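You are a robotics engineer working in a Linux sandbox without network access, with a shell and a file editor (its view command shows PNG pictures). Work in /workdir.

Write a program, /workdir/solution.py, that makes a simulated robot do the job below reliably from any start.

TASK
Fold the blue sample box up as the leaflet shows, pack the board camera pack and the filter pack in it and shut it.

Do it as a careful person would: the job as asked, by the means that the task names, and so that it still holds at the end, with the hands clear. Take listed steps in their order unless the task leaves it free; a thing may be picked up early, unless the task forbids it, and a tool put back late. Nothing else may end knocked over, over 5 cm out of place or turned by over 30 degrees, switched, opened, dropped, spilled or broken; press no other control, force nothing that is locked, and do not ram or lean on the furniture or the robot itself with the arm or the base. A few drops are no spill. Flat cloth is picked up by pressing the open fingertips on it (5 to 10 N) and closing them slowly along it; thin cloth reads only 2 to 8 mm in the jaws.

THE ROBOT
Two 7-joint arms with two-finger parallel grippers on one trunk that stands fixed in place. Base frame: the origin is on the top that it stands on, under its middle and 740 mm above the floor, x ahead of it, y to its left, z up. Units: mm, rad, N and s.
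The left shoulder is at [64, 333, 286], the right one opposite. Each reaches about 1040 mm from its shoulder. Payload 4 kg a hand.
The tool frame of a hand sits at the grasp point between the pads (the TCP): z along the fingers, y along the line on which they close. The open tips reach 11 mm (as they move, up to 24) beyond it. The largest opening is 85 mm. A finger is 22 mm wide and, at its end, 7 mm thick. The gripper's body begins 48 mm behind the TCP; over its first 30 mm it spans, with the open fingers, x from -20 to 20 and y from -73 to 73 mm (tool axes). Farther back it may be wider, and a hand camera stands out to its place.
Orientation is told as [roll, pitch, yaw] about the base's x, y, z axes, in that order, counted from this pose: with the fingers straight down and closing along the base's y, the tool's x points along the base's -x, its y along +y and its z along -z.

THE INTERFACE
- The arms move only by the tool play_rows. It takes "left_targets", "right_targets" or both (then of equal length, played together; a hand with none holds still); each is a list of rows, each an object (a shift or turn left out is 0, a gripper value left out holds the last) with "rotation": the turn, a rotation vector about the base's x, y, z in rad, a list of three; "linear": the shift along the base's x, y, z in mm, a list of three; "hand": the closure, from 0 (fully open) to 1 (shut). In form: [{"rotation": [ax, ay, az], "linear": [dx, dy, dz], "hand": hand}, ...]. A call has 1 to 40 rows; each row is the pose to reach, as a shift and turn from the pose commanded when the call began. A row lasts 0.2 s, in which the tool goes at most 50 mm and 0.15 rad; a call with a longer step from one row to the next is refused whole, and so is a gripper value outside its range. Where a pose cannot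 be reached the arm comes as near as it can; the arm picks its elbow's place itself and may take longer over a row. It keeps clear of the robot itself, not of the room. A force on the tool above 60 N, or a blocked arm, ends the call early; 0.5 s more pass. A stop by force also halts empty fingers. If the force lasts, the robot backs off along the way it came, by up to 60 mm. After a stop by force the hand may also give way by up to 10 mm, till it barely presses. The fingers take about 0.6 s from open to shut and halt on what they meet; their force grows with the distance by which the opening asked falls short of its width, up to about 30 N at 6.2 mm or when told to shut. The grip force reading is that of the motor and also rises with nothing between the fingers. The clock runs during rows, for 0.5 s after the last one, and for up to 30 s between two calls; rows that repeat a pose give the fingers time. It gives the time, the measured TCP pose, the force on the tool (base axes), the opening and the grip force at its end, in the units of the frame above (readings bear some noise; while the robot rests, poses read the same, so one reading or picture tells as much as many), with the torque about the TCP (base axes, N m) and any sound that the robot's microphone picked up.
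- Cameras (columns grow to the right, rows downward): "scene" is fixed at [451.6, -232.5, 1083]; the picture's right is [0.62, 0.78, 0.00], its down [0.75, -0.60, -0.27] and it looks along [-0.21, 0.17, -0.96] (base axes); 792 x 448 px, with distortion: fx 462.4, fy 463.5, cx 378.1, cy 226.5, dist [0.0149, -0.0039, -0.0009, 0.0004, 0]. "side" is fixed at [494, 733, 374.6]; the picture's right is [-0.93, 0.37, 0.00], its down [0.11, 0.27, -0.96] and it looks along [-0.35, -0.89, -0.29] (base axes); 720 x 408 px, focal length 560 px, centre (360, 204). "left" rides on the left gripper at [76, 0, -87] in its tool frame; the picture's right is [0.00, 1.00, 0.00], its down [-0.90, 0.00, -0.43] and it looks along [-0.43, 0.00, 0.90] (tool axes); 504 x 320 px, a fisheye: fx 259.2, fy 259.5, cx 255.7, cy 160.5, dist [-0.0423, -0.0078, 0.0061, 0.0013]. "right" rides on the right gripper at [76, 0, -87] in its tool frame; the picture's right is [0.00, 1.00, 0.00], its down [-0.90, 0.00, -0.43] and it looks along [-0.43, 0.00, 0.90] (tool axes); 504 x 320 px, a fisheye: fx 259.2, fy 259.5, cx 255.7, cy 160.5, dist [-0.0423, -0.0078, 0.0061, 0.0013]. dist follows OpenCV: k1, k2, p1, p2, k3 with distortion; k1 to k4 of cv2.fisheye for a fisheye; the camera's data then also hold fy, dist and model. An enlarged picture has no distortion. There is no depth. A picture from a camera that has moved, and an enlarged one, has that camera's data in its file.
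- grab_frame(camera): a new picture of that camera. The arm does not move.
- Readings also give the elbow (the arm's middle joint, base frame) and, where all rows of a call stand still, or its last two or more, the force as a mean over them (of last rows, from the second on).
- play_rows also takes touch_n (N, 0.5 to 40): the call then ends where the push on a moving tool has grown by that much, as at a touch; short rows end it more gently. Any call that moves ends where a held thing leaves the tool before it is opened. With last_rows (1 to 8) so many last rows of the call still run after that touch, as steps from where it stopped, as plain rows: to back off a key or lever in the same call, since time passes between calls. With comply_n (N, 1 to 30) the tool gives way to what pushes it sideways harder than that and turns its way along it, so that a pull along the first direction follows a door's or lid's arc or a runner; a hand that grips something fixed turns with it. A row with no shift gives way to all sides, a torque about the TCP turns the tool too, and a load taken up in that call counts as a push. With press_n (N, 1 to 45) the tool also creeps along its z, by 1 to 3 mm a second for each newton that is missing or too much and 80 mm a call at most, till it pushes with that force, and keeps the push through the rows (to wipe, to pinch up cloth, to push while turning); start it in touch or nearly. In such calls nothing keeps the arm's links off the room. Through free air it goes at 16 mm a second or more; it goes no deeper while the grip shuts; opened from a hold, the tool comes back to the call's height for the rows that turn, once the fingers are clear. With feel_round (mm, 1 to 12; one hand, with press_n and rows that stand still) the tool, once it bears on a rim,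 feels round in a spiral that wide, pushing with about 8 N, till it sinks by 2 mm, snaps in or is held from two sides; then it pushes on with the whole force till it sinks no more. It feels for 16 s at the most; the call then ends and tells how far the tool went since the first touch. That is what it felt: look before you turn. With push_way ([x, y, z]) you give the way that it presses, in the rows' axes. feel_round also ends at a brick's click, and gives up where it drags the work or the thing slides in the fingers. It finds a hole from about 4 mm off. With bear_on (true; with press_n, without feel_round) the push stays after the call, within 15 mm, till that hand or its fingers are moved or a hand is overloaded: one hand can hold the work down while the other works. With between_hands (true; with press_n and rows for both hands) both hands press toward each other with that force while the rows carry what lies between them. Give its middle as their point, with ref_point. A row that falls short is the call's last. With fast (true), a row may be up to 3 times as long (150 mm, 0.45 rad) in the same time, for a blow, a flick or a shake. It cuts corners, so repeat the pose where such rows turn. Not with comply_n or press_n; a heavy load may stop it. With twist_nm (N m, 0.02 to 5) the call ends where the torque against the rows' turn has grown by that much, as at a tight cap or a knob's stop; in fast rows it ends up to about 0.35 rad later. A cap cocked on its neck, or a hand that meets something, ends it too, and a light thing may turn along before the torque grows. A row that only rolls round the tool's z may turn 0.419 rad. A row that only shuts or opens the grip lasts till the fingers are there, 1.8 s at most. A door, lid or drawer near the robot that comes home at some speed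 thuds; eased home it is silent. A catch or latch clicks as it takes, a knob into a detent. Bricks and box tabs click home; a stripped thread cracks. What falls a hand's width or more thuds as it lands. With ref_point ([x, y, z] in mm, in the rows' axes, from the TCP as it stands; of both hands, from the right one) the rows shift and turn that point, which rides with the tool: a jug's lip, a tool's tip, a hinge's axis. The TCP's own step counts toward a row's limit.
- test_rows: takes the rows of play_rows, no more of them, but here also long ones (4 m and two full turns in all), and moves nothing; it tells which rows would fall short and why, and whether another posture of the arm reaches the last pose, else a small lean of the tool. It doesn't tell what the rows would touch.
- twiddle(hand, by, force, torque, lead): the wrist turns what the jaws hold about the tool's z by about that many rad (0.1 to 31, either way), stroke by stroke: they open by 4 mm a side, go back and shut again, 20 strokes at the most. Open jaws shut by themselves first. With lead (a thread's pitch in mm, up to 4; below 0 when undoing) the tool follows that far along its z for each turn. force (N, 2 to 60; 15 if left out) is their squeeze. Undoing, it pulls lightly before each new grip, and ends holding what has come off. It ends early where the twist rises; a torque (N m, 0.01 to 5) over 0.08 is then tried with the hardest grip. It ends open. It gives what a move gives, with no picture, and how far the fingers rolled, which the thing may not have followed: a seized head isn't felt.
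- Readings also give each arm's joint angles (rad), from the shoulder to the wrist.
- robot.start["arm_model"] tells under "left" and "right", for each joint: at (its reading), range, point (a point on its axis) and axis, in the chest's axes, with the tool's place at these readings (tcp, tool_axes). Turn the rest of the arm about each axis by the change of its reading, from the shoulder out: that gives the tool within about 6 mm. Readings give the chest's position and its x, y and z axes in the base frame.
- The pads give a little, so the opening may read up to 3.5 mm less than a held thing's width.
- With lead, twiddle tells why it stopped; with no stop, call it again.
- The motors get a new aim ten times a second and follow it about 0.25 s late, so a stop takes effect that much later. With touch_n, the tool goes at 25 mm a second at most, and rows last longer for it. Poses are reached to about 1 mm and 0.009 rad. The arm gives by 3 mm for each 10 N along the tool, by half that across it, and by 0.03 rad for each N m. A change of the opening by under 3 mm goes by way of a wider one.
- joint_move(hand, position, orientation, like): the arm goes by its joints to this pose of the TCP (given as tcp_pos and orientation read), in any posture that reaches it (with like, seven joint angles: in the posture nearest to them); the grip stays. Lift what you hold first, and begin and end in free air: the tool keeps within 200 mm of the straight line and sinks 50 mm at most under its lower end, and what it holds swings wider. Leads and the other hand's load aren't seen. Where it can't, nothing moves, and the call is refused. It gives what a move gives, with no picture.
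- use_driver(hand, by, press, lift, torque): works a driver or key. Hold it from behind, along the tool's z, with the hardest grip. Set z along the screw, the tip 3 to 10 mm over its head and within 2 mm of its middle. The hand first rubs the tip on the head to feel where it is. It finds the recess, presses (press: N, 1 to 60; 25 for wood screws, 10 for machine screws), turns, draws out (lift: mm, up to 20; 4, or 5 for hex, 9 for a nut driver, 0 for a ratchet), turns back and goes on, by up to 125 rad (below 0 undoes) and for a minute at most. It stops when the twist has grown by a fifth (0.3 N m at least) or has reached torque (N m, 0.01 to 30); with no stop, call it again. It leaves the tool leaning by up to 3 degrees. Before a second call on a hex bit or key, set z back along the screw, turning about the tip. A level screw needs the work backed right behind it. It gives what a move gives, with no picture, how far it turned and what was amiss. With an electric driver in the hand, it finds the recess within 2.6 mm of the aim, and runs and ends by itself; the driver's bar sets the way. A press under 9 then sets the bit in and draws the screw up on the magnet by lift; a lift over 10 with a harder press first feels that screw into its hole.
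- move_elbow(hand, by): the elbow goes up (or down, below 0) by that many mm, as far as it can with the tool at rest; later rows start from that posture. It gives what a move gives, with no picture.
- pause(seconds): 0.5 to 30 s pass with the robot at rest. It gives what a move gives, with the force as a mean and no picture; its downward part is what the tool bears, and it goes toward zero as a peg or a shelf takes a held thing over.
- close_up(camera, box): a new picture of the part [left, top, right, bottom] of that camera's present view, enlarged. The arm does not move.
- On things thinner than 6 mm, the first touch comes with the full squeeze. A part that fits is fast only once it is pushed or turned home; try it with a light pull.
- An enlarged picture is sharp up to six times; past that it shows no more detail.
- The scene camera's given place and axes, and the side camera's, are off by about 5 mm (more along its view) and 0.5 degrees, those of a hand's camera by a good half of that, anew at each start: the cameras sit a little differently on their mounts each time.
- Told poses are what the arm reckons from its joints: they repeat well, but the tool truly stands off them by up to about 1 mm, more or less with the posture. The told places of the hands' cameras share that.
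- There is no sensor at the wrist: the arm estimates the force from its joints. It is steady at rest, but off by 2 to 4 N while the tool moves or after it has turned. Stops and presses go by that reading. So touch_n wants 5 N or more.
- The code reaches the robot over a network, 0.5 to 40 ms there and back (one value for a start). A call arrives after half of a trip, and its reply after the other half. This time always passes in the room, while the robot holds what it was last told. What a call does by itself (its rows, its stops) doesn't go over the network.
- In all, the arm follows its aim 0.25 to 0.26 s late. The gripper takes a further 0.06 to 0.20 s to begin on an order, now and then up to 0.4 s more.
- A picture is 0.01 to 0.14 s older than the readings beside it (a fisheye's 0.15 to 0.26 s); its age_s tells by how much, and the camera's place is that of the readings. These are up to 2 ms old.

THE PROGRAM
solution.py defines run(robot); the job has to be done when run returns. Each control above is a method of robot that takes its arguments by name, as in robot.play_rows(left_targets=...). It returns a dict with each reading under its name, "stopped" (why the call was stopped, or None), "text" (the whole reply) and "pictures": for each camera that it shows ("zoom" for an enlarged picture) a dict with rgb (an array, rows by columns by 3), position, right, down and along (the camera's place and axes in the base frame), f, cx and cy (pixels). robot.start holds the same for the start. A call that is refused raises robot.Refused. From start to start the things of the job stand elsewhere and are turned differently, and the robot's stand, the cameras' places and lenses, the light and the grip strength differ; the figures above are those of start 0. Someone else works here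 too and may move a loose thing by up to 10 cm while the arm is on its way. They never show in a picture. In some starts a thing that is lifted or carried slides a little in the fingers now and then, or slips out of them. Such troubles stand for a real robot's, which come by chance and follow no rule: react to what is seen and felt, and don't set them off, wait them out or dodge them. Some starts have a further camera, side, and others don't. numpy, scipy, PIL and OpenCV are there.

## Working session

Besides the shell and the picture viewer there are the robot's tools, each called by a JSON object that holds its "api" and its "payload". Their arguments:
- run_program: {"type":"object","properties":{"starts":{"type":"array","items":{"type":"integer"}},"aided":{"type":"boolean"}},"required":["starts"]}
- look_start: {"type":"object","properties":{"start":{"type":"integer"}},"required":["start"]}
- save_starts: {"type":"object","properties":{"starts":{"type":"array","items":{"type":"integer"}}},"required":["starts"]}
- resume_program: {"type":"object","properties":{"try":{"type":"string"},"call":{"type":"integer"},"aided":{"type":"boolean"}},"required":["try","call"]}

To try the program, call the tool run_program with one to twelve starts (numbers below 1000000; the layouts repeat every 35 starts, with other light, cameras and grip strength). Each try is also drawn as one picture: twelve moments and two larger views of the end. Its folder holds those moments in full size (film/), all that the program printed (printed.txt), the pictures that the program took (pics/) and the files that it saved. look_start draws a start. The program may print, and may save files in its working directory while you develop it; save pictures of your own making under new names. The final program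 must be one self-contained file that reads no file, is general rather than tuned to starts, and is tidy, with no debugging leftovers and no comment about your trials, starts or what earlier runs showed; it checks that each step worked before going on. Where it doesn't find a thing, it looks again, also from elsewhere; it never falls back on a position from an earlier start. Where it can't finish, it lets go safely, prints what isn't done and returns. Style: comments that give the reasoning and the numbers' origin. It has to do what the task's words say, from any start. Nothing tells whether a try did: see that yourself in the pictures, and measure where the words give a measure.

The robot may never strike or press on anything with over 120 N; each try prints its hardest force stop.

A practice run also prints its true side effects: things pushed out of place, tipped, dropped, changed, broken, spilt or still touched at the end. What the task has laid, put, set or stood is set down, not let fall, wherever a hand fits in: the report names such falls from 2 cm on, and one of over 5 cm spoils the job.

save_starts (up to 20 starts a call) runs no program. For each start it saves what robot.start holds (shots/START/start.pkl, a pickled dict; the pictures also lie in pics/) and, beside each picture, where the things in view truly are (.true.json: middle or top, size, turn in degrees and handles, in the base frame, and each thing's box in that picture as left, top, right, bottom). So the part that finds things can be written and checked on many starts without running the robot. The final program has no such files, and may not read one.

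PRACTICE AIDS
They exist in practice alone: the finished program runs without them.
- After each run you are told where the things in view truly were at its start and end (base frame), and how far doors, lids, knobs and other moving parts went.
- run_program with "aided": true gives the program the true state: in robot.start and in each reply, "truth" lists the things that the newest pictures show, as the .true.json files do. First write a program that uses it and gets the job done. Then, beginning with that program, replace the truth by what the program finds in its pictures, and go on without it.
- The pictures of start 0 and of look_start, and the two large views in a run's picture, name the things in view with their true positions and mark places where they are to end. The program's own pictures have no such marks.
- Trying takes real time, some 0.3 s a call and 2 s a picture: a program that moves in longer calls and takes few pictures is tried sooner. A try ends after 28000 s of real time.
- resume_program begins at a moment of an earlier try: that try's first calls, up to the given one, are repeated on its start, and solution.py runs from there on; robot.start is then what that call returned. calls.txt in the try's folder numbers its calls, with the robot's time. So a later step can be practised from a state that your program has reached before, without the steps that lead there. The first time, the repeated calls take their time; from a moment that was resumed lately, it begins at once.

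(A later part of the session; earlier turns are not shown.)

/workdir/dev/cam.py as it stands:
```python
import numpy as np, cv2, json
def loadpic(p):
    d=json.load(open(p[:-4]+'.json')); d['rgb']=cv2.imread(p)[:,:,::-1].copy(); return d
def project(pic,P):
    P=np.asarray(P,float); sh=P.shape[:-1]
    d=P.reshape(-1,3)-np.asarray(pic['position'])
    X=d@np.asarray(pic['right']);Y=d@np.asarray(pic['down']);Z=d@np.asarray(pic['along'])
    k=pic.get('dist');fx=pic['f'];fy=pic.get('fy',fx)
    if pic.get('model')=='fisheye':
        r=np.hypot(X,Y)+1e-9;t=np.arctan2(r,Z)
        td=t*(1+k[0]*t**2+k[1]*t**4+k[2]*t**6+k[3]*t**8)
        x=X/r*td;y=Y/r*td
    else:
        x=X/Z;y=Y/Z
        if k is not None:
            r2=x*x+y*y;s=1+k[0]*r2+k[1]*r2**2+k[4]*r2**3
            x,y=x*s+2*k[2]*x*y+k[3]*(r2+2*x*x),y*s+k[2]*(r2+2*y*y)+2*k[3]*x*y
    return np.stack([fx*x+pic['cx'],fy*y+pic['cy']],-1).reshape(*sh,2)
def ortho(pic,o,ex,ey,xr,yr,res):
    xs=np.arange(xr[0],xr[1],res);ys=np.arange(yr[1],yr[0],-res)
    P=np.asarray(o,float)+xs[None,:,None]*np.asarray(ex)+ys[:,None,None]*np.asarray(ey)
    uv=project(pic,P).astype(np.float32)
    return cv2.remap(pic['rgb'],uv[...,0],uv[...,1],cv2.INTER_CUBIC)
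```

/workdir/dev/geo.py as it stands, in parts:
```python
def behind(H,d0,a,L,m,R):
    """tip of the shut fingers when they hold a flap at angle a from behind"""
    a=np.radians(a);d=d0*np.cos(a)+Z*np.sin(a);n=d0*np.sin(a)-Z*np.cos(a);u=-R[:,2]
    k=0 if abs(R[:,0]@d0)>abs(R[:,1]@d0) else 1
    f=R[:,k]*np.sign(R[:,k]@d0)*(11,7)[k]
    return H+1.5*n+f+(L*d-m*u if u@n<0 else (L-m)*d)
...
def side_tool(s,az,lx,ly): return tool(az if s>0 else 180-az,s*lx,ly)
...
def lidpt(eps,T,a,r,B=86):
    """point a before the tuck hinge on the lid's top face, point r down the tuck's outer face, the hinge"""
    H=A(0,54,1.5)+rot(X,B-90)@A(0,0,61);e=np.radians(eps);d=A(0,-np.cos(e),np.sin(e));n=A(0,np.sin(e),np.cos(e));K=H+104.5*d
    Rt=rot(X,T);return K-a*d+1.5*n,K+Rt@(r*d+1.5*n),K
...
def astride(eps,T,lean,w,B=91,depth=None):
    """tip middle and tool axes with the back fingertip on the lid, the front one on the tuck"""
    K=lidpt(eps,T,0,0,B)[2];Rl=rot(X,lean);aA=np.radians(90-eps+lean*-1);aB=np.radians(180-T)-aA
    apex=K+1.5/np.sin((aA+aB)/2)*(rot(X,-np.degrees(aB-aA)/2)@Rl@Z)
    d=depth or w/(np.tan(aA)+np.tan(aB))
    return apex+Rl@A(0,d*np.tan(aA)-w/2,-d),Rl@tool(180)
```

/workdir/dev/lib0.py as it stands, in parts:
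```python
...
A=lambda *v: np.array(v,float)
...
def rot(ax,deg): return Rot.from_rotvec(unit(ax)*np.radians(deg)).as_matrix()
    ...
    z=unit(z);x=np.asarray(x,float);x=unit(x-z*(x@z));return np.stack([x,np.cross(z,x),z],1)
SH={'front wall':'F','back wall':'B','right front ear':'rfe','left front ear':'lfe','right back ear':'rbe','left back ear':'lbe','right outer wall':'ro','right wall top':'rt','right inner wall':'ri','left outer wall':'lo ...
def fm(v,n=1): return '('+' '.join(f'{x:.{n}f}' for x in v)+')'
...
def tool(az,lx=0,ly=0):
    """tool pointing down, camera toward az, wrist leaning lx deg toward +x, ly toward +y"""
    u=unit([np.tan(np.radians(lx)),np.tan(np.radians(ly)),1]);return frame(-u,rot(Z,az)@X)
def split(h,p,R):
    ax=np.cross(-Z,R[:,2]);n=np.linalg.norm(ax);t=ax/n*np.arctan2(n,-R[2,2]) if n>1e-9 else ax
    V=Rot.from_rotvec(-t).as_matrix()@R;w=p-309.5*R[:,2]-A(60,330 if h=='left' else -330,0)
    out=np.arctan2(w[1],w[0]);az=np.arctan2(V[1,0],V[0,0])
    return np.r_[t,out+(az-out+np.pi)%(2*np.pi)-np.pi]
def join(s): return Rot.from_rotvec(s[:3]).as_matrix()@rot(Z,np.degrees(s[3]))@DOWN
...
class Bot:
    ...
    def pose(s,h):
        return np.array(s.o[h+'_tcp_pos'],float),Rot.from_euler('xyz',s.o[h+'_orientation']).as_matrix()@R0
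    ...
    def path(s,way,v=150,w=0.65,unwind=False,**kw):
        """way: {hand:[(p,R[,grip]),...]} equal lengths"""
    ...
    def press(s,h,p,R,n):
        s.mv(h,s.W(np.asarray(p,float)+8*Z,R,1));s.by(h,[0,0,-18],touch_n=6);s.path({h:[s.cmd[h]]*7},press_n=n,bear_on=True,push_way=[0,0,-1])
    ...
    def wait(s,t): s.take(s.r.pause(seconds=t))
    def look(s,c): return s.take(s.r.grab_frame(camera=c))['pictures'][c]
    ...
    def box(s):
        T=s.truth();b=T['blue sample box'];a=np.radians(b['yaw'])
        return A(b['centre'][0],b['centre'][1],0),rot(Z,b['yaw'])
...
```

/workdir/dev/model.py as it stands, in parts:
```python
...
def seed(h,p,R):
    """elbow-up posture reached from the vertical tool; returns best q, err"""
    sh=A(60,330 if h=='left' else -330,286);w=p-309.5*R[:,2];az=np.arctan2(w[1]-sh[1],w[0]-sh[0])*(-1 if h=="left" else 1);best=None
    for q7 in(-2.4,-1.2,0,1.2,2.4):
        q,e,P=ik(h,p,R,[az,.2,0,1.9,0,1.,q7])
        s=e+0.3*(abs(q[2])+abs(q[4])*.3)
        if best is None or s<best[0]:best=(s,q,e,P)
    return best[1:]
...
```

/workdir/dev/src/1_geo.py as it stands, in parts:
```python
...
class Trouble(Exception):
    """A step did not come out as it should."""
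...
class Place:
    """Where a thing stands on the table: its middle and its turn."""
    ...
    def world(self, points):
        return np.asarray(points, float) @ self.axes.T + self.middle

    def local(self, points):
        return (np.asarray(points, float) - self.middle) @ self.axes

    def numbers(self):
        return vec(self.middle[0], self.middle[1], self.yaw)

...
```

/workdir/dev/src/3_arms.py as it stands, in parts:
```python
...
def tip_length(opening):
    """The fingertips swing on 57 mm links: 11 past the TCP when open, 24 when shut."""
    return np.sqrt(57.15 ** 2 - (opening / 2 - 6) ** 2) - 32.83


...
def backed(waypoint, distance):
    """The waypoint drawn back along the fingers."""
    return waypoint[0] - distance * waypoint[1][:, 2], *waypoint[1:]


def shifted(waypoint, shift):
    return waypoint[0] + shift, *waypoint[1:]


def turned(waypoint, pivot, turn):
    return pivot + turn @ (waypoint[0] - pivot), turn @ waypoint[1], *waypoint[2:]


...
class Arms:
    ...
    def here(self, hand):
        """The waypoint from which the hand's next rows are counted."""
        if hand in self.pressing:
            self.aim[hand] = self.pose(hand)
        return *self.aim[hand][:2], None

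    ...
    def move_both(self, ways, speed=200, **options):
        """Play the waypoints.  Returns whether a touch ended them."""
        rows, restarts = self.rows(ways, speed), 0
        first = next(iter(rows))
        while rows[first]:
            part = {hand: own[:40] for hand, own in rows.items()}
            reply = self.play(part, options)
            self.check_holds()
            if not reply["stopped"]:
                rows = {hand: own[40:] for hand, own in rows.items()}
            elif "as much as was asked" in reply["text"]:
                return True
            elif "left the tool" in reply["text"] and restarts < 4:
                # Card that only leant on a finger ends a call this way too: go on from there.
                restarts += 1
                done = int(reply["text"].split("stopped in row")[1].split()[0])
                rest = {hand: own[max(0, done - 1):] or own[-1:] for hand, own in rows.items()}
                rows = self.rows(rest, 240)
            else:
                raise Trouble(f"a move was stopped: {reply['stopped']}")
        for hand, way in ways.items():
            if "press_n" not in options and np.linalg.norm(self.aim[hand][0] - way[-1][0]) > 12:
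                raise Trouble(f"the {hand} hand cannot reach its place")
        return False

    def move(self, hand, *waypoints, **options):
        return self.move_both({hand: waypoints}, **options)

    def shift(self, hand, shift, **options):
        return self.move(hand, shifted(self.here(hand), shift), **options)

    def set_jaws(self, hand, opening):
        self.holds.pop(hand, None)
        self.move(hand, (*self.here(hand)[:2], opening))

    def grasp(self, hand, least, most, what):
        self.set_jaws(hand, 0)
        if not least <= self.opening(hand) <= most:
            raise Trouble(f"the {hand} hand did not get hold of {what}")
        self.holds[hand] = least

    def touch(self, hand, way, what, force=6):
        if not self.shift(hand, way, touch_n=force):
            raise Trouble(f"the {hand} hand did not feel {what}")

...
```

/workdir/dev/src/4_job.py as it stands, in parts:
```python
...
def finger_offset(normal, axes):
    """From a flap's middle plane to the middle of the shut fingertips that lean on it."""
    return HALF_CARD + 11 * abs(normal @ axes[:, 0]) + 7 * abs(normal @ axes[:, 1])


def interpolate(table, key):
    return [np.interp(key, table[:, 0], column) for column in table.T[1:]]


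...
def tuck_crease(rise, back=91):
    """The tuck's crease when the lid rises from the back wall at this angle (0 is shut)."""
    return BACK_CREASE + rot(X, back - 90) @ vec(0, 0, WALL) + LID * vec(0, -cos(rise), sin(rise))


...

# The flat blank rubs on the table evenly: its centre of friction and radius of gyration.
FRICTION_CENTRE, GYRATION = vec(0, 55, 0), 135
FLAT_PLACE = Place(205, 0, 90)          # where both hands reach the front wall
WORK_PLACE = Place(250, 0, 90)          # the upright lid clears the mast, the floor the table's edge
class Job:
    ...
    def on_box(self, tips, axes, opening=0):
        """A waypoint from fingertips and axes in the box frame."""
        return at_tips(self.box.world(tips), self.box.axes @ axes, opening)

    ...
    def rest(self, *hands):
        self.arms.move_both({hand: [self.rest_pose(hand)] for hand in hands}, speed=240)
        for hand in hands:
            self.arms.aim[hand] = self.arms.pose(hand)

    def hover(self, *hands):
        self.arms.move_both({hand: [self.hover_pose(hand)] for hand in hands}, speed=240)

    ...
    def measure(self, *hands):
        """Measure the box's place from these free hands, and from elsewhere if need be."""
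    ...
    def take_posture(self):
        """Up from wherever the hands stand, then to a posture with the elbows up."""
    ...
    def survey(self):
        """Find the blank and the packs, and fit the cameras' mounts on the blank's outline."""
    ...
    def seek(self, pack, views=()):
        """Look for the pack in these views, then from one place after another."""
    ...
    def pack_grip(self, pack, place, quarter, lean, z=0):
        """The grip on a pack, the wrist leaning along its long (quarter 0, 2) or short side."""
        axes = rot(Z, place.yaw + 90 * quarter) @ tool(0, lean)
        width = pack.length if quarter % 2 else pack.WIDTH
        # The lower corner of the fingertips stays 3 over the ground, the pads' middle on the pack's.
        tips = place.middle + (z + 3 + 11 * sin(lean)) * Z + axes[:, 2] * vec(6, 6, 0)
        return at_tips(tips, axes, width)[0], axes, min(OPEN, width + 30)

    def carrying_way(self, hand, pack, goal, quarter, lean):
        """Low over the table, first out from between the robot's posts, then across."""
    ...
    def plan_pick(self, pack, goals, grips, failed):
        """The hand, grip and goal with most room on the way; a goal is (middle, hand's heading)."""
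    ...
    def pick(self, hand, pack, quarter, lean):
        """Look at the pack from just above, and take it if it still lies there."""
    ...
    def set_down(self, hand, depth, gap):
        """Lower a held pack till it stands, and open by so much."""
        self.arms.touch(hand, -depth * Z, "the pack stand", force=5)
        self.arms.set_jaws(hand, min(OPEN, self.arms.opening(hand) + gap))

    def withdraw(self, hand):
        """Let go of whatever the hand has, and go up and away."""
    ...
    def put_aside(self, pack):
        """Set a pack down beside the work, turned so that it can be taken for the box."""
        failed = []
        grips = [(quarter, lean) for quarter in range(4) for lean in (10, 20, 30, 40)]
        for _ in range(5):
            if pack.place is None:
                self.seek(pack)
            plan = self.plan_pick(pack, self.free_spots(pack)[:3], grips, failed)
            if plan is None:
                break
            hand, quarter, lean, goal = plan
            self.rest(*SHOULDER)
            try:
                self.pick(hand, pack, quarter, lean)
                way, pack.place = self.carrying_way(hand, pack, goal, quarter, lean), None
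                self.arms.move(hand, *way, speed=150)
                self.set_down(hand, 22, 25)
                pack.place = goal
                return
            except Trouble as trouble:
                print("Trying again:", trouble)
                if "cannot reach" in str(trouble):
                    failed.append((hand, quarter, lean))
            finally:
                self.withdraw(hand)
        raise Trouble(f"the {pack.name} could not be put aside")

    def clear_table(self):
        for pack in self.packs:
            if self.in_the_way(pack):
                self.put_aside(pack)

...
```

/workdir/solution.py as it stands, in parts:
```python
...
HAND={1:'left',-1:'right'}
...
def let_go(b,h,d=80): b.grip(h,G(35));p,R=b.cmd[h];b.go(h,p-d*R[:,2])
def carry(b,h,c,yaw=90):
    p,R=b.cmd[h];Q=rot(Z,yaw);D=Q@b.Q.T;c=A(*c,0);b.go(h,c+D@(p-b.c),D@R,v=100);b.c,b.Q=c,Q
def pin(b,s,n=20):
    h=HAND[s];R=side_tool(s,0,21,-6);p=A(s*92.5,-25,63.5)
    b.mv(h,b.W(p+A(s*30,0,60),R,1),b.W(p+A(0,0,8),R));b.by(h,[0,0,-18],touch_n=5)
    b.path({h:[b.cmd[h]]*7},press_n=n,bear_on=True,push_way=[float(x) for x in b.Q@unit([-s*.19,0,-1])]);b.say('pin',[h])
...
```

```bash
cd /workdir/dev/src; cat > 5_fold.py <<'E'
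    # ---- step 2 of the leaflet: front and back wall

    def wall_push(self, crease, flat, angles, axes, length=WALL, overlap=15):
        way = [behind(crease, flat, angle, length, overlap, axes) for angle in angles]
        return [self.on_box(vec(*tips[:2], max(tips[2], 1)), axes) for tips in way]

    def lift_front_edge(self, preload):
        """No finger gets under flat card, but a pad that bears on its edge lifts it by friction."""
        arms, axes = self.arms, tool(0)
        pad = vec(0, OPEN / 2, 0)       # from the outer pad to the middle of the open jaws
        outside = self.on_box(vec(45, -122, 8) + pad, axes, OPEN)
        arms.move("left", shifted(outside, 70 * Z), outside)
        arms.touch("left", -14 * Z, "the table", force=5)
        if not arms.shift("left", self.box.axes @ (11 * Y), touch_n=6, speed=10):
            return                      # the edge stands off the table already
        arms.shift("left", self.box.axes @ (preload * Y))
        edge = self.box.local(arms.here("left")[0]) - pad - tip_length(OPEN) * Z
        crease = vec(45, 0, 0) + FRONT_CREASE
        arms.move("left", *[self.on_box(crease + rot(X, -angle) @ (edge - crease) + pad, axes, OPEN)
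                            for angle in (11, 22, 33, 45)], speed=150)
        arms.shift("left", self.box.axes @ vec(0, -30, 0))

    def raise_front(self, preload):
        """The right hand holds the floor down; the left ends up holding the front wall."""
        arms, axes, crease = self.arms, tool(0), vec(62, 0, 0) + FRONT_CREASE
        self.hover("left")
        holder = tool(180, -15, -4)
        self.pin("right", (-30, 35, 5), holder, 42, self.on_box(vec(-45, 30, 90), holder))
        self.folds["front"] = 45
        self.lift_front_edge(preload)
        arms.move("left", self.on_box(vec(62, -128, 50), axes), self.on_box(vec(62, -128, 1), axes))
        arms.move("left", *self.wall_push(crease, -Y, range(5, 131, 9), axes), speed=90)
        arms.wait(3)
        top = crease + vec(0, -4, 85)
        arms.move("left", *self.wall_push(crease, -Y, range(120, 59, -15), axes),
                  self.on_box(top - 36 * Y, axes), self.on_box(top, axes, 60))
        arms.move("left", (*self.on_box(crease + 35 * Z, axes)[:2], 60))
        arms.grasp("left", 1.5, 6, "the front wall")
        arms.shift("right", 60 * Z)

    def swung(self, angle, radius=2 * HALF_DEPTH):
        """The left hand on the front wall, with the floor swung up about the back crease."""
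        crease = BACK_CREASE + 62 * X + rot(X, -angle) @ (-radius * Y)
        lean = rot(X, -min(angle, 20))  # more would bring the wrist to the mast
        return self.on_box(crease + lean @ (35 * Z), lean @ tool(0))

    def crease_back(self):
        """Crease the back wall by swinging the floor up while the lid's side is held down."""
        arms, axes = self.arms, tool(180, 0, 8)
        self.carry("left", Place(262, 0, 90))
        # Held by the back wall at first, so that the lid's own crease stays whole and stiff.
        self.pin("right", (-70, 105, 3), axes, 15, self.on_box(vec(-70, 105, 70), axes))
        arms.move("left", *[self.swung(angle) for angle in range(5, 86, 5)], speed=80)
        arms.move("left", *[self.swung(angle) for angle in range(80, 49, -5)], speed=120)
        axes = tool(180)
        arms.shift("right", 30 * Z)
        arms.move("right", self.on_box(vec(-110, 110, 90), axes))
        # Past upright there is no room there, and the hand holds the lid's wing instead.
        self.box = Place(300, 25, 90)
        arms.move_both({"left": [self.swung(50)], "right": [self.on_box(vec(-105, 150, 70), axes)]},
                       speed=80)
        self.pin("right", (-100, 178, 3), axes, 15, self.on_box(vec(-100, 178, 50), axes))
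        arms.move("left", *[self.swung(angle, 107.5) for angle in range(56, 123, 6)], speed=80)
        arms.wait(5)
        arms.move("left", *[self.swung(angle) for angle in range(116, 73, -6)], speed=120)
        arms.move("right", self.on_box(vec(-110, 185, 60), axes), self.on_box(vec(-135, 175, 160), axes),
                  self.on_box(vec(-240, 60, 230), axes))
        # As the floor comes down the lid rises, and its end, 220 from the crease, has to
        # pass in front of the mast's foot (60 from its axis, 117 high).
        way = []
        for angle in (74, *range(70, -1, -5)):
            self.box = Place(np.interp(angle, (0, 10, 20, 30, 40), (250, 285, 312, 330, 342)), 0, 90)
            way.append(self.swung(angle))
        arms.move("left", *way, speed=100)
        arms.wait(4)                    # the front crease, opened by the swing, sets again
        self.let_go("left", OPEN, 70)
        self.folds.update(front=50, back=60)

    def stand_back_wall(self):
        """Push the lid over by its wing, then follow it down to the wall and press that."""
        arms, axes = self.arms, tool(180, 0, 8)

        def push(angles, x=-97, length=154, overlap=20):
            return self.wall_push(BACK_CREASE + x * X, Y, angles, axes, length, overlap)

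        start = shifted(push([46])[0], self.box.axes @ (8 * Y))
        arms.move("right", self.on_box(vec(-190, 90, 220), axes),
                  *[shifted(start, self.box.axes @ shift) for shift in (vec(-40, -10, 90), vec(-12, 0, 50))],
                  start)
        arms.move("right", *push(range(46, 119, 6)), *push([122], -55, 150), *push([125], -30, WALL + 4, 15),
                  speed=100)
        arms.move("right", *push(range(130, 159, 4), -30, WALL + 4, 15), speed=40)
        arms.wait(6)
        arms.move("right", *push([140, 125], -30, WALL + 4, 15), *push([122], -55, 150),
                  *push([110, 95, 78]), speed=120)
        arms.shift("right", vec(0, -30, 90))
        self.folds["back"] = 86

    def stand_front_wall(self):
        arms, axes, crease = self.arms, tool(180, 0, -14), FRONT_CREASE - 30 * X
        arms.move("right", self.on_box(vec(-190, 60, 250), tool(180)), self.on_box(vec(-150, -90, 200), axes),
                  self.on_box(vec(-30, -118, 90), axes), *self.wall_push(crease, -Y, [40], axes))
        arms.move("right", *self.wall_push(crease, -Y, range(50, 131, 10), axes), speed=120)
        arms.move("right", *self.wall_push(crease, -Y, range(134, 159, 4), axes), speed=40)
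        arms.wait(6)
        arms.move("right", *self.wall_push(crease, -Y, range(140, 69, -10), axes), speed=120)
        arms.shift("right", 70 * Z)
        self.folds["front"] = 87

    def stand_walls(self):
        axes = tool(0, 10, -22)
        self.pin("left", (195, 0, 5), axes, 30, self.on_box(vec(195, 0, 90), axes))
        self.stand_back_wall()
        self.stand_front_wall()
        self.arms.shift("left", 110 * Z)

    # ---- step 3: the ears

    def hold_front(self, side, x=46, lean=20):
        """Leaning outward, the hand leaves the middle and the other side free."""
        hand = HAND[side]
        grip = (*self.on_box(vec(side * x, -HALF_DEPTH, 35), side_tool(side, 0, lean))[:2], 45)
        self.arms.move(hand, backed(grip, 80), grip)
        self.arms.grasp(hand, 1.5, 6, "the front wall")

    def fold_ear(self, side, end):
        """end is 1 for the back wall's ear and -1 for the front wall's."""
        arms, hand = self.arms, HAND[side]

        def push(angle, shift=(0, 0, 0)):
            radius, z, *leaning = interpolate(EAR_PUSH[end], angle)
            axes = side_tool(side, *leaning)
            along = vec(side * cos(angle), -end * sin(angle), 0)
            normal = vec(side * sin(angle), end * cos(angle), 0)
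            # A finger that leans over the ear meets its top edge, not its face.
            over = max(0, normal @ axes[:, 2]) / -axes[2, 2] * (np.interp(radius, (36, 48), (56, 46)) - z)
            tips = vec(side * EAR_CREASE, end * HALF_DEPTH, z) + radius * along
            return self.on_box(tips + (finger_offset(normal, axes) + over) * normal + shift, axes)

        if end > 0:
            arms.move(hand, push(-16, (side * 60, -60, 90)), push(-16, (side * 30, 12, 0)),
                      push(-16, (0, 12, 0)))
        else:
            arms.move(hand, push(-16, (0, -8, 70)), push(-16, (0, -8, 0)))
        arms.move(hand, *[push(angle) for angle in np.linspace(-16, 150, 17)], speed=80)
        arms.wait(6)
        way = [push(angle) for angle in np.linspace(135, 70, 6)]
        arms.move(hand, *way, backed(way[-1], 80), speed=120)
        self.folds["back ear" if end > 0 else "front ear", side] = 88

    def nudge_back_wall(self, side):
        """Folding the ears leaves the back wall leaning back; a push on the wing rights it."""
        hand, axes = HAND[side], side_tool(side, 0, 0, 8)
        way = self.wall_push(BACK_CREASE + side * 97 * X, Y, (70, 80, 90, 96), axes, 154, 20)
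        beside = [self.on_box(vec(side * 190, 20, 200), axes),
                  shifted(way[0], self.box.axes @ (side * 80 * X))]
        self.arms.move(hand, *beside, way[0])
        self.arms.move(hand, *way[1:], speed=80)
        self.arms.move(hand, *way[1::-1], *beside[::-1])

    # ---- steps 4 and 5: the side walls

    def crease_side(self, hand, side):
        """Tip the box onto its side flap, which afterwards stands off the table."""
        held, pivot = self.arms.here(hand), self.box.world(side * HALF_LENGTH * X)
        way = [turned(held, pivot, rot(self.box.axes @ Y, side * angle)) for angle in range(0, 46, 5)]
        self.arms.move(hand, *way[1:], speed=100)
        self.arms.wait(4)
        self.arms.move(hand, *way[-2::-1], speed=100)
        self.folds["outer", side] = 20

    def roll_side(self, side):
        """Open jaws raise the flap and roll it over the ears: the inner finger does the pushing."""
        arms, hand, axes = self.arms, HAND[side], side_tool(side, -90, 0, -14)

        def inner_finger(x, z, opening=50, told=None):
            tips = vec(side * (x + 7 + opening / 2), -4, z)
            return *self.on_box(tips, axes, opening)[:2], told or opening

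        arms.move(hand, inner_finger(235, 130), inner_finger(235, 10))
        # The flap is 131 long; the finger meets its end 15 above its tip.
        arms.move(hand, *[inner_finger(89.5 + 131 * cos(angle), max(8, 131 * sin(angle) - 15))
                          for angle in range(10, 91, 10)], speed=120)
        # The ears stop the outer wall, and the inner wall bends over about the rim.
        arms.move(hand, *[inner_finger(88 - radius * sin(angle) + 1.5 * cos(angle),
                                       63 + radius * cos(angle) + 1.5 * sin(angle))
                          for angle, radius in zip(range(10, 91, 10), np.linspace(52.7, 50, 9))], speed=60)
        # Down on its free edge, then the jaws shut on both walls till they lie together.
        arms.move(hand, inner_finger(36, 55), inner_finger(36, 32),
                  *[inner_finger(84 - opening, 30, opening) for opening in range(45, 14, -5)], speed=40)
        arms.move(hand, *[inner_finger(72.5, 30, 11)] * 3, *[inner_finger(72.5, 30, 11, 8)] * 3)
        arms.set_jaws(hand, 24)

    def seat_side(self, side):
        """A press on the rim sends the two tabs into their slots.  Returns the rim's height."""
        arms, hand, axes = self.arms, HAND[side], side_tool(side, -90, 0, -14)
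        arms.move(hand, (*self.on_box(vec(side * 83, 0, 80), axes)[:2], None))
        arms.move(hand, self.on_box(vec(side * 83, 0, 74), axes))
        arms.touch(hand, -14 * Z, "the side wall", force=5)
        arms.shift(hand, -6 * Z, speed=15)
        height = arms.pose(hand)[0][2] + tip_length(0) * axes[2, 2] - 11 * sin(14)
        arms.shift(hand, 30 * Z)
        self.folds.update({(name, side): 90 for name in ("outer", "rim", "inner")}, front=90)
        return height

    def hold_side(self, side, y=-8, lean=14):
        hand = HAND[side]
        grip = (*self.on_box(vec(side * 84.75, y, 33), side_tool(side, -90, 0, -lean))[:2], 30)
        self.arms.move(hand, backed(grip, 55), grip)
        self.arms.grasp(hand, 7, 13, "the side wall")

    def fold_side(self, side):
        holder, clicks = HAND[-side], self.arms.clicks
        self.measure(HAND[side])
        self.rest(HAND[side])
        self.crease_side(holder, side)
        self.roll_side(side)
        self.seat_side(side)
        self.hold_side(side)
        if self.arms.clicks < clicks + 2:
            raise Trouble("the tabs of a side wall did not click home")
        self.let_go(holder)

    # ---- packing

    def lay_in(self, hand, pack, quarter, x):
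        """Carry the held pack low to the box, over its side wall and down onto its floor."""
        arms, side = self.arms, np.sign(SHOULDER[hand][1])
        yaw = self.box.yaw - 90 - 90 * quarter
        beside = Place(*self.box.world(vec(np.sign(pack.place.middle[1]) * 190, 5, 0))[:2], yaw)
        goal = Place(*self.box.world(vec(x, 5, 0))[:2], yaw)
        way, pack.place = self.carrying_way(hand, pack, beside, quarter, 20), None
        way += [(*self.pack_grip(pack, place, quarter, 20, z)[:2], None)
                for place, z in ((beside, RIM + 16), (goal, RIM + 16))]
        arms.move(hand, *way, speed=150)
        if arms.shift(hand, -(RIM + 3) * Z, touch_n=7):
            arms.move(hand, *way[:-4:-1])
            self.set_down(hand, 22, 25)
            raise Trouble(f"the {pack.name} met the box")
        self.set_down(hand, 18, 8)
        pack.place = goal

    def slide_pack(self, hand, side):
        """The hand's links allow it only 21 from the middle, so the first pack is pushed on to 41."""
        arms, axes = self.arms, tool(-90, 0, -20)
        arms.move(hand, backed(arms.here(hand), 35))
        arms.set_jaws(hand, 0)
        arms.move(hand, *[self.on_box(vec(side * x, 0, z), axes)
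                          for x, z in ((-15, 42), (-15, 11))], speed=100)
        arms.move(hand, *[self.on_box(vec(side * x, 0, 11), axes) for x in (10, 10, 5)], speed=40)

    def pack_one(self, pack, first):
        grips, failed = [(0, 20), (2, 20)], []
        for _ in range(6):
            if pack.place is None:
                self.seek(pack)
            beside = self.box.world(vec(np.sign(pack.place.middle[1]) * 190, 5, 0))[:2]
            plan = self.plan_pick(pack, [beside], grips, failed)
            if plan is None:
                self.put_aside(pack)
                failed = []
                continue
            hand, quarter = plan[:2]
            self.rest(*[other for other in SHOULDER if other != hand])
            try:
                self.pick(hand, pack, quarter, 20)
                self.lay_in(hand, pack, quarter, 21 if first else -21)
                if first:
                    self.slide_pack(hand, 1)
                self.arms.move(hand, backed(self.arms.here(hand), 110))
                return hand
            except Trouble as trouble:
                print("Trying again:", trouble)
                if "cannot reach" in str(trouble):
                    failed.append((hand, quarter, 20))
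                self.withdraw(hand)
        raise Trouble(f"the {pack.name} could not be packed")

    def pack_box(self):
        self.measure(*SHOULDER)
        for pack in self.packs:
            hand = self.pack_one(pack, pack is self.packs[0])
            self.measure(hand)

    # ---- step 6: wings and tuck

    def fold_wing(self, side):
        """A whole crease is stiffer than the lid's hold, so the jaws break it; a push does the rest."""
        arms, hand = self.arms, HAND[side]

        def grip(angle, up=0, opening=None):
            turn = rot(Z, -side * angle)
            tips = vec(side * WING_CREASE, 56, 118 + up) + turn @ (side * 38 * X)
            return *self.on_box(tips, turn @ side_tool(side, 0))[:2], opening

        def push(angle, shift=(0, 0, 0)):
            radius, z, *leaning = interpolate(WING_PUSH, angle)
            axes = side_tool(side, *leaning)
            # The back wall has 4 degrees of play either way, and the push takes it up.
            lid = rot(X, np.interp(angle, (70, 110), (1, -7)))
            along = lid @ vec(side * cos(angle), -sin(angle), 0)
            normal = lid @ vec(side * sin(angle), cos(angle), 0)
            tips = BACK_CREASE + side * WING_CREASE * X + lid @ ((WALL + z) * Z) + radius * along
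            return self.on_box(tips + finger_offset(normal, axes) * normal + shift, axes)

        arms.move(hand, grip(0, 120, 45), grip(0))
        arms.grasp(hand, 1.5, 6, "a wing")
        arms.move(hand, *[grip(angle) for angle in (*range(10, 101, 10), 100, 100, 100, 100)])
        arms.move(hand, *[grip(angle) for angle in range(90, 49, -10)])
        self.let_go(hand, 25, 60)
        arms.move(hand, push(20, (side * 15, 0, 60)), push(20))
        arms.move(hand, *[push(angle) for angle in np.linspace(30, 158, 14)], speed=70)
        arms.wait(6)
        way = [push(angle) for angle in np.linspace(143, 70, 6)]
        arms.move(hand, *way, backed(way[-1], 60), speed=120)
        self.folds["wing", side] = 92

    def crease_tuck(self):
        """The jaws break the tuck's crease; tilting farther would take the wrist too far out."""
        arms = self.arms

        def grip(angle, reach=24, opening=None):
            turn = rot(X, angle - 4)
            tips = tuck_crease(94, 86) - 50 * X + turn @ (reach * Z)
            return *self.on_box(tips, turn @ tool(180))[:2], opening

        arms.move("right", self.on_box(vec(-170, 0, 260), tool(180), 60), grip(0, 85), grip(0))
        arms.grasp("right", 1.5, 6, "the tuck")
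        arms.move("right", *[grip(angle) for angle in range(8, 65, 8)])
        arms.wait(4)
        arms.move("right", *[grip(angle) for angle in (56, 48, 40)])
        self.let_go("right", 25, 65)
        self.folds["tuck"] = 40

    # ---- step 7: shutting the lid

    def press_rim(self, side):
        """Two fingertips on the rim's outer half hold the box and leave the wing room to enter."""
        hand, axes = HAND[side], side_tool(side, 0, 21)
        seat = self.on_box(vec(side * 93, -18, RIM + 8), axes, 44)
        self.arms.move(hand, self.on_box(vec(side * 135, -60, 130), side_tool(side, -45, 10, -10), 44),
                       shifted(seat, self.box.axes @ vec(side * 30, 0, 50)), seat)
        self.arms.touch(hand, -18 * Z, "the rim", force=5)
        self.arms.press(hand, 17, self.box.axes @ vec(-side * .19, 0, -1))

    def shut_lid(self):
        """The open jaws sit astride the corner of lid and tuck and steer the tuck in."""
        arms, x, upright = self.arms, -35 * X, tool(180)

        def over_corner(y, z):
            return self.on_box(tuck_crease(89) + x + vec(0, y, z), upright, 50)

        def on_corner(rise, tuck, lean):
            tips, axes = astride(rise, tuck, lean, 34)
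            return self.on_box(tips + x, axes, 34)

        def on_lid(rise, lean, opening):
            tips = tuck_crease(rise, 90) + rot(X, -(-rise)) @ vec(0, 28, HALF_CARD)
            return self.on_box(tips + x + rot(X, lean) @ (-opening / 2 * Y), rot(X, lean) @ upright, opening)

        # The front finger folds the tuck down while the lid is still upright and stiff.
        arms.move("right", over_corner(0, 90), over_corner(42, 75), over_corner(42, 20))
        arms.move("right", over_corner(-2, 16), over_corner(-2, -10), speed=50)
        arms.move("right", *[on_corner(*state) for state in np.linspace((86, 112, 0), (42, 118, 16), 10)],
                  speed=45)
        # Folded by 118, the tuck's end passes inside the front wall.
        arms.move("right", *[on_corner(*state) for state in np.linspace((38, 118, 20), (23, 112, 30), 4)],
                  speed=40)
        arms.move("right", on_lid(22, 15, 38), *[on_lid(rise, 0, 44) for rise in (20, 14, 8, 3)], speed=40)
        arms.touch("right", -12 * Z, "the lid come home", force=8)
        arms.wait(3)
        height = arms.pose("right")[0][2] - tip_length(44)
        arms.shift("right", 60 * Z)
        self.folds.update({"back": 90, "lid": 90, "tuck": 90, ("wing", 1): 90, ("wing", -1): 90})
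        return height

    # ---- the whole job

    def get_ready(self):
        self.take_posture()
        self.survey()
        self.clear_table()

    def front_wall_up(self):
        self.raise_front(6)

    def walls_up(self):
        self.measure(*SHOULDER)
        self.stand_walls()

    def left_ears(self):
        self.hold_front(1, 38, 12)
        self.measure("right")
        for end in (1, -1):
            self.fold_ear(-1, end)

    def right_ears(self):
        self.let_go("left", 45)
        self.hover("left")
        self.hold_front(-1)
        self.measure("left")
        for end in (1, -1):
            self.fold_ear(1, end)
        self.nudge_back_wall(1)

    def right_side(self):
        self.fold_side(1)

    def left_side(self):
        self.fold_side(-1)
        self.let_go("right")

    def wings(self):
        for side in (1, -1):
            self.hover(HAND[-side])
            self.hold_side(-side, -25, 18)
            if HAND[side] in self.arms.holds:
                self.let_go(HAND[side])
            self.carry(HAND[-side], Place(265, -side * 40, 90))
            self.measure(HAND[side])
            self.fold_wing(side)

    def tuck(self):
        self.carry("left", Place(250, 40, 90))
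        self.crease_tuck()
        self.carry("left", Place(265, 40, 90))

    def shut(self):
        self.let_go("left", distance=60)
        self.press_rim(1)
        self.measure("right")
        self.shut_lid()
        self.arms.shift("left", self.box.axes @ vec(30, 0, 80))
        self.measure(*SHOULDER)
        self.rest(*SHOULDER)

    def steps(self):
        return [self.get_ready, self.square_up, self.front_wall_up, self.crease_back, self.walls_up,
                self.left_ears, self.right_ears, self.right_side, self.left_side, self.pack_box,
                self.wings, self.tuck, self.shut]


def run(robot):
    job = Job(robot)
    for step in job.steps():
        step()
E
sed -i 's/rot(X, -(-rise)) @ vec(0, 28, HALF_CARD)/rot(X, -rise) @ vec(0, 28, HALF_CARD)/' 5_fold.py
cd ..; python3 - <<'E'
for f in('1_geo','2_see','3_arms','4_job'): exec(open(f'src/{f}.py').read())
import types
ns={};exec(open('lib0.py').read(),ns);exec(open('geo.py').read(),ns)
print(ns['lidpt'](20,90,28,0,90)[0],tuck_crease(20,90)+rot(X,-20)@vec(0,28,1.5))
print(ns['astride'](42,118,16,34)[0],astride(42,118,16,34)[0])
E
cat > dbg.py <<'E'


# ======================= development hooks =======================
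import pickle,traceback,glob
np.set_printoptions(precision=1,suppress=True,linewidth=200)
SHN={'front wall':'F','back wall':'B','right front ear':'rfe','left front ear':'lfe','right back ear':'rbe','left back ear':'lbe','right outer wall':'ro','right wall top':'rt','right inner wall':'ri','left outer wall':'lo','left wall top':'lt','left inner wall':'li','lid':'L','right lid wing':'rw','left lid wing':'lw','tuck flap':'T'}
def fm(v,n=0): return '('+' '.join(f'{x:.{n}f}' for x in v)+')'
class Proxy:
    def __init__(s,r): s._r=r;s.n=0;s.start=r.start;s.Refused=r.Refused;s.last=r.start;s.fmax=0;s.log=open('trace.txt','w');s.where=''
    def __getattr__(s,k):
        def f(**kw):
            o=getattr(s._r,k)(**kw);s.n+=1;s.last={**s.last,**o}
            ex=[l for l in o['text'].split('\n') if any(w in l for w in('out of reach','stopped','heard')) and 'as much as was asked' not in l]
            if ex: print(f'   [{s.n}] >>',' | '.join(ex)[:230])
            st=[x.name+':'+str(x.lineno) for x in traceback.extract_stack()[:-1] if x.name not in('f','g','play','move','move_both','run','<module>','<listcomp>')][-3:]
            s.log.write(f"{s.n} {k} {'/'.join(st)} {s.state(True)}\n");s.log.flush()
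            return o
        return f
    def truth(s): return {t['name'].replace('blue sample box ',''):t for t in s.last.get('truth',[])}
    def state(s,hands=False):
        T=s.truth();b=T.get('blue sample box');o=s.last;t=f"t={o['time_s']:.0f} "
        if hands:
            for h in('left','right'): t+=f"{h[0].upper()}{fm(o[h+'_tcp_pos'])} F{fm(o[h+'_ft_force'])} o{o[h+'_opening']:.0f} "
        if b: t+=f"box{fm(b['centre'])}{b['yaw']:.0f},{b['tilt']:.0f} "
        return t+' '.join(f"{v}={T[k]['now']:.0f}" for k,v in SHN.items() if k in T and abs(T[k]['now'])>=1)
def hook(name,after):
    old=getattr(Job,name)
    def g(self,*a,**k):
        r=old(self,*a,**k);after(self,r,*a,**k);return r
    setattr(Job,name,g)
_fit=fit_box;FIRM=[0]
def fit_box(*a,**k):
    r=_fit(*a,**k);FIRM[0]=r[1];return r
def _loc(j,r,views,calibrate=False):
    p=j.robot;b=p.truth().get('blue sample box');e=fm(j.box.numbers()-vec(*b['centre'][:2],b['yaw']),1) if b else ''
    pickle.dump((p.n,[(v.camera,v.mount) for v in views],j.box.numbers(),j.folds,b),open(f'loc{p.n:03d}.pkl','wb'))
    print(f'  [{p.n}] locate {r} {fm(j.box.numbers(),1)} err{e} f{FIRM[0]:.0f}')
hook('locate',_loc)
def _spot(j,r,pack,*a):
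    t=j.robot.truth().get(pack.name)
    print(f'  [{j.robot.n}] spot {pack.name[:6]} {r}',fm(pack.place.numbers()) if r else '',(fm(t['centre']),t['yaw']) if t else '')
hook('spot',_spot)
for _n in('seat_side','shut_lid'): hook(_n,lambda j,r,*a,_n=_n:print(f'  {_n} {r:.1f}'))
def run(robot):
    p=Proxy(robot);job=Job(p);steps=job.steps();names=[s.__name__ for s in steps];i0=0;t0=time.time()
    if RESUME:
        d=glob.glob(f'/workdir/runs/{RESUME[0]}*')[0];i0=names.index(RESUME[1])
        S=pickle.load(open(glob.glob(d+f'/**/st_{RESUME[1]}.pkl',recursive=True)[0],'rb'))
        p.n=S['n'];job.box=S['box'] is not None and Place(*S['box']);job.folds=S['folds'];job.mounts=S['mounts'];job.leaflet_ahead=S['la']
        for k,q in zip(job.packs,S['packs']): k.place=None if q is None else Place(*q)
        job.arms.aim,job.arms.holds,job.arms.pressing=S['aim'],S['holds'],S['pressing'];job.__dict__.update(S.get('more',{}))
    for st in steps[i0:]:
        pickle.dump(dict(n=p.n,box=job.box.numbers() if job.box else None,folds=job.folds,mounts=job.mounts,la=job.leaflet_ahead,packs=[k.place.numbers() if k.place else None for k in job.packs],aim=job.arms.aim,holds=job.arms.holds,pressing=job.arms.pressing),open(f'st_{st.__name__}.pkl','wb'))
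        if st.__name__==STOP: break
        print(f'[{p.n}] == {st.__name__} real{time.time()-t0:.0f} {p.state()}')
        try: st()
        except Exception as e:
            print('FAILED',repr(e),[x.name+':'+str(x.lineno) for x in traceback.extract_tb(e.__traceback__)]);break
    job.look('scene');print(f'[{p.n}] END real{time.time()-t0:.0f}',p.state(True));print(' '*3000)
E
cat > b.sh <<'E'
#!/bin/bash
# b.sh [STOP] [run stage] : dev build ; b.sh final : plain build
cd /workdir/dev
if [ "$1" = final ]; then cat src/*.py > /workdir/solution.py; exit; fi
R=None; [ -n "$2" ] && R="('$2','$3')"
( cat src/*.py dbg.py; [ -f extra.py ] && cat extra.py; echo "STOP='$1';RESUME=$R" ) > /workdir/solution.py; python3 -m py_compile /workdir/solution.py
E
chmod +x b.sh; ./b.sh; python3 - <<'E'
import sys;sys.path.insert(0,'/workdir/dev')
from model import *
for h,s in(('left',1),('right',-1)):
    print(seed(h,A(300,s*400,350),tool(0))[:2])
E
```

```text
[  0.  -17.4  90.1] [  0.  -17.4  90.1]
[  0.  -17.1 108.2] [  0.  -17.1 108.2]
(array([-0.4, -0.1, -0.1,  1.9, -0. ,  1.4,  0.3]), np.float64(0.0031769117127686897))
(array([-0.4, -0.1, -0.1,  1.9, -0. ,  1.4,  0.3]), np.float64(0.0035284817203872936))
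```

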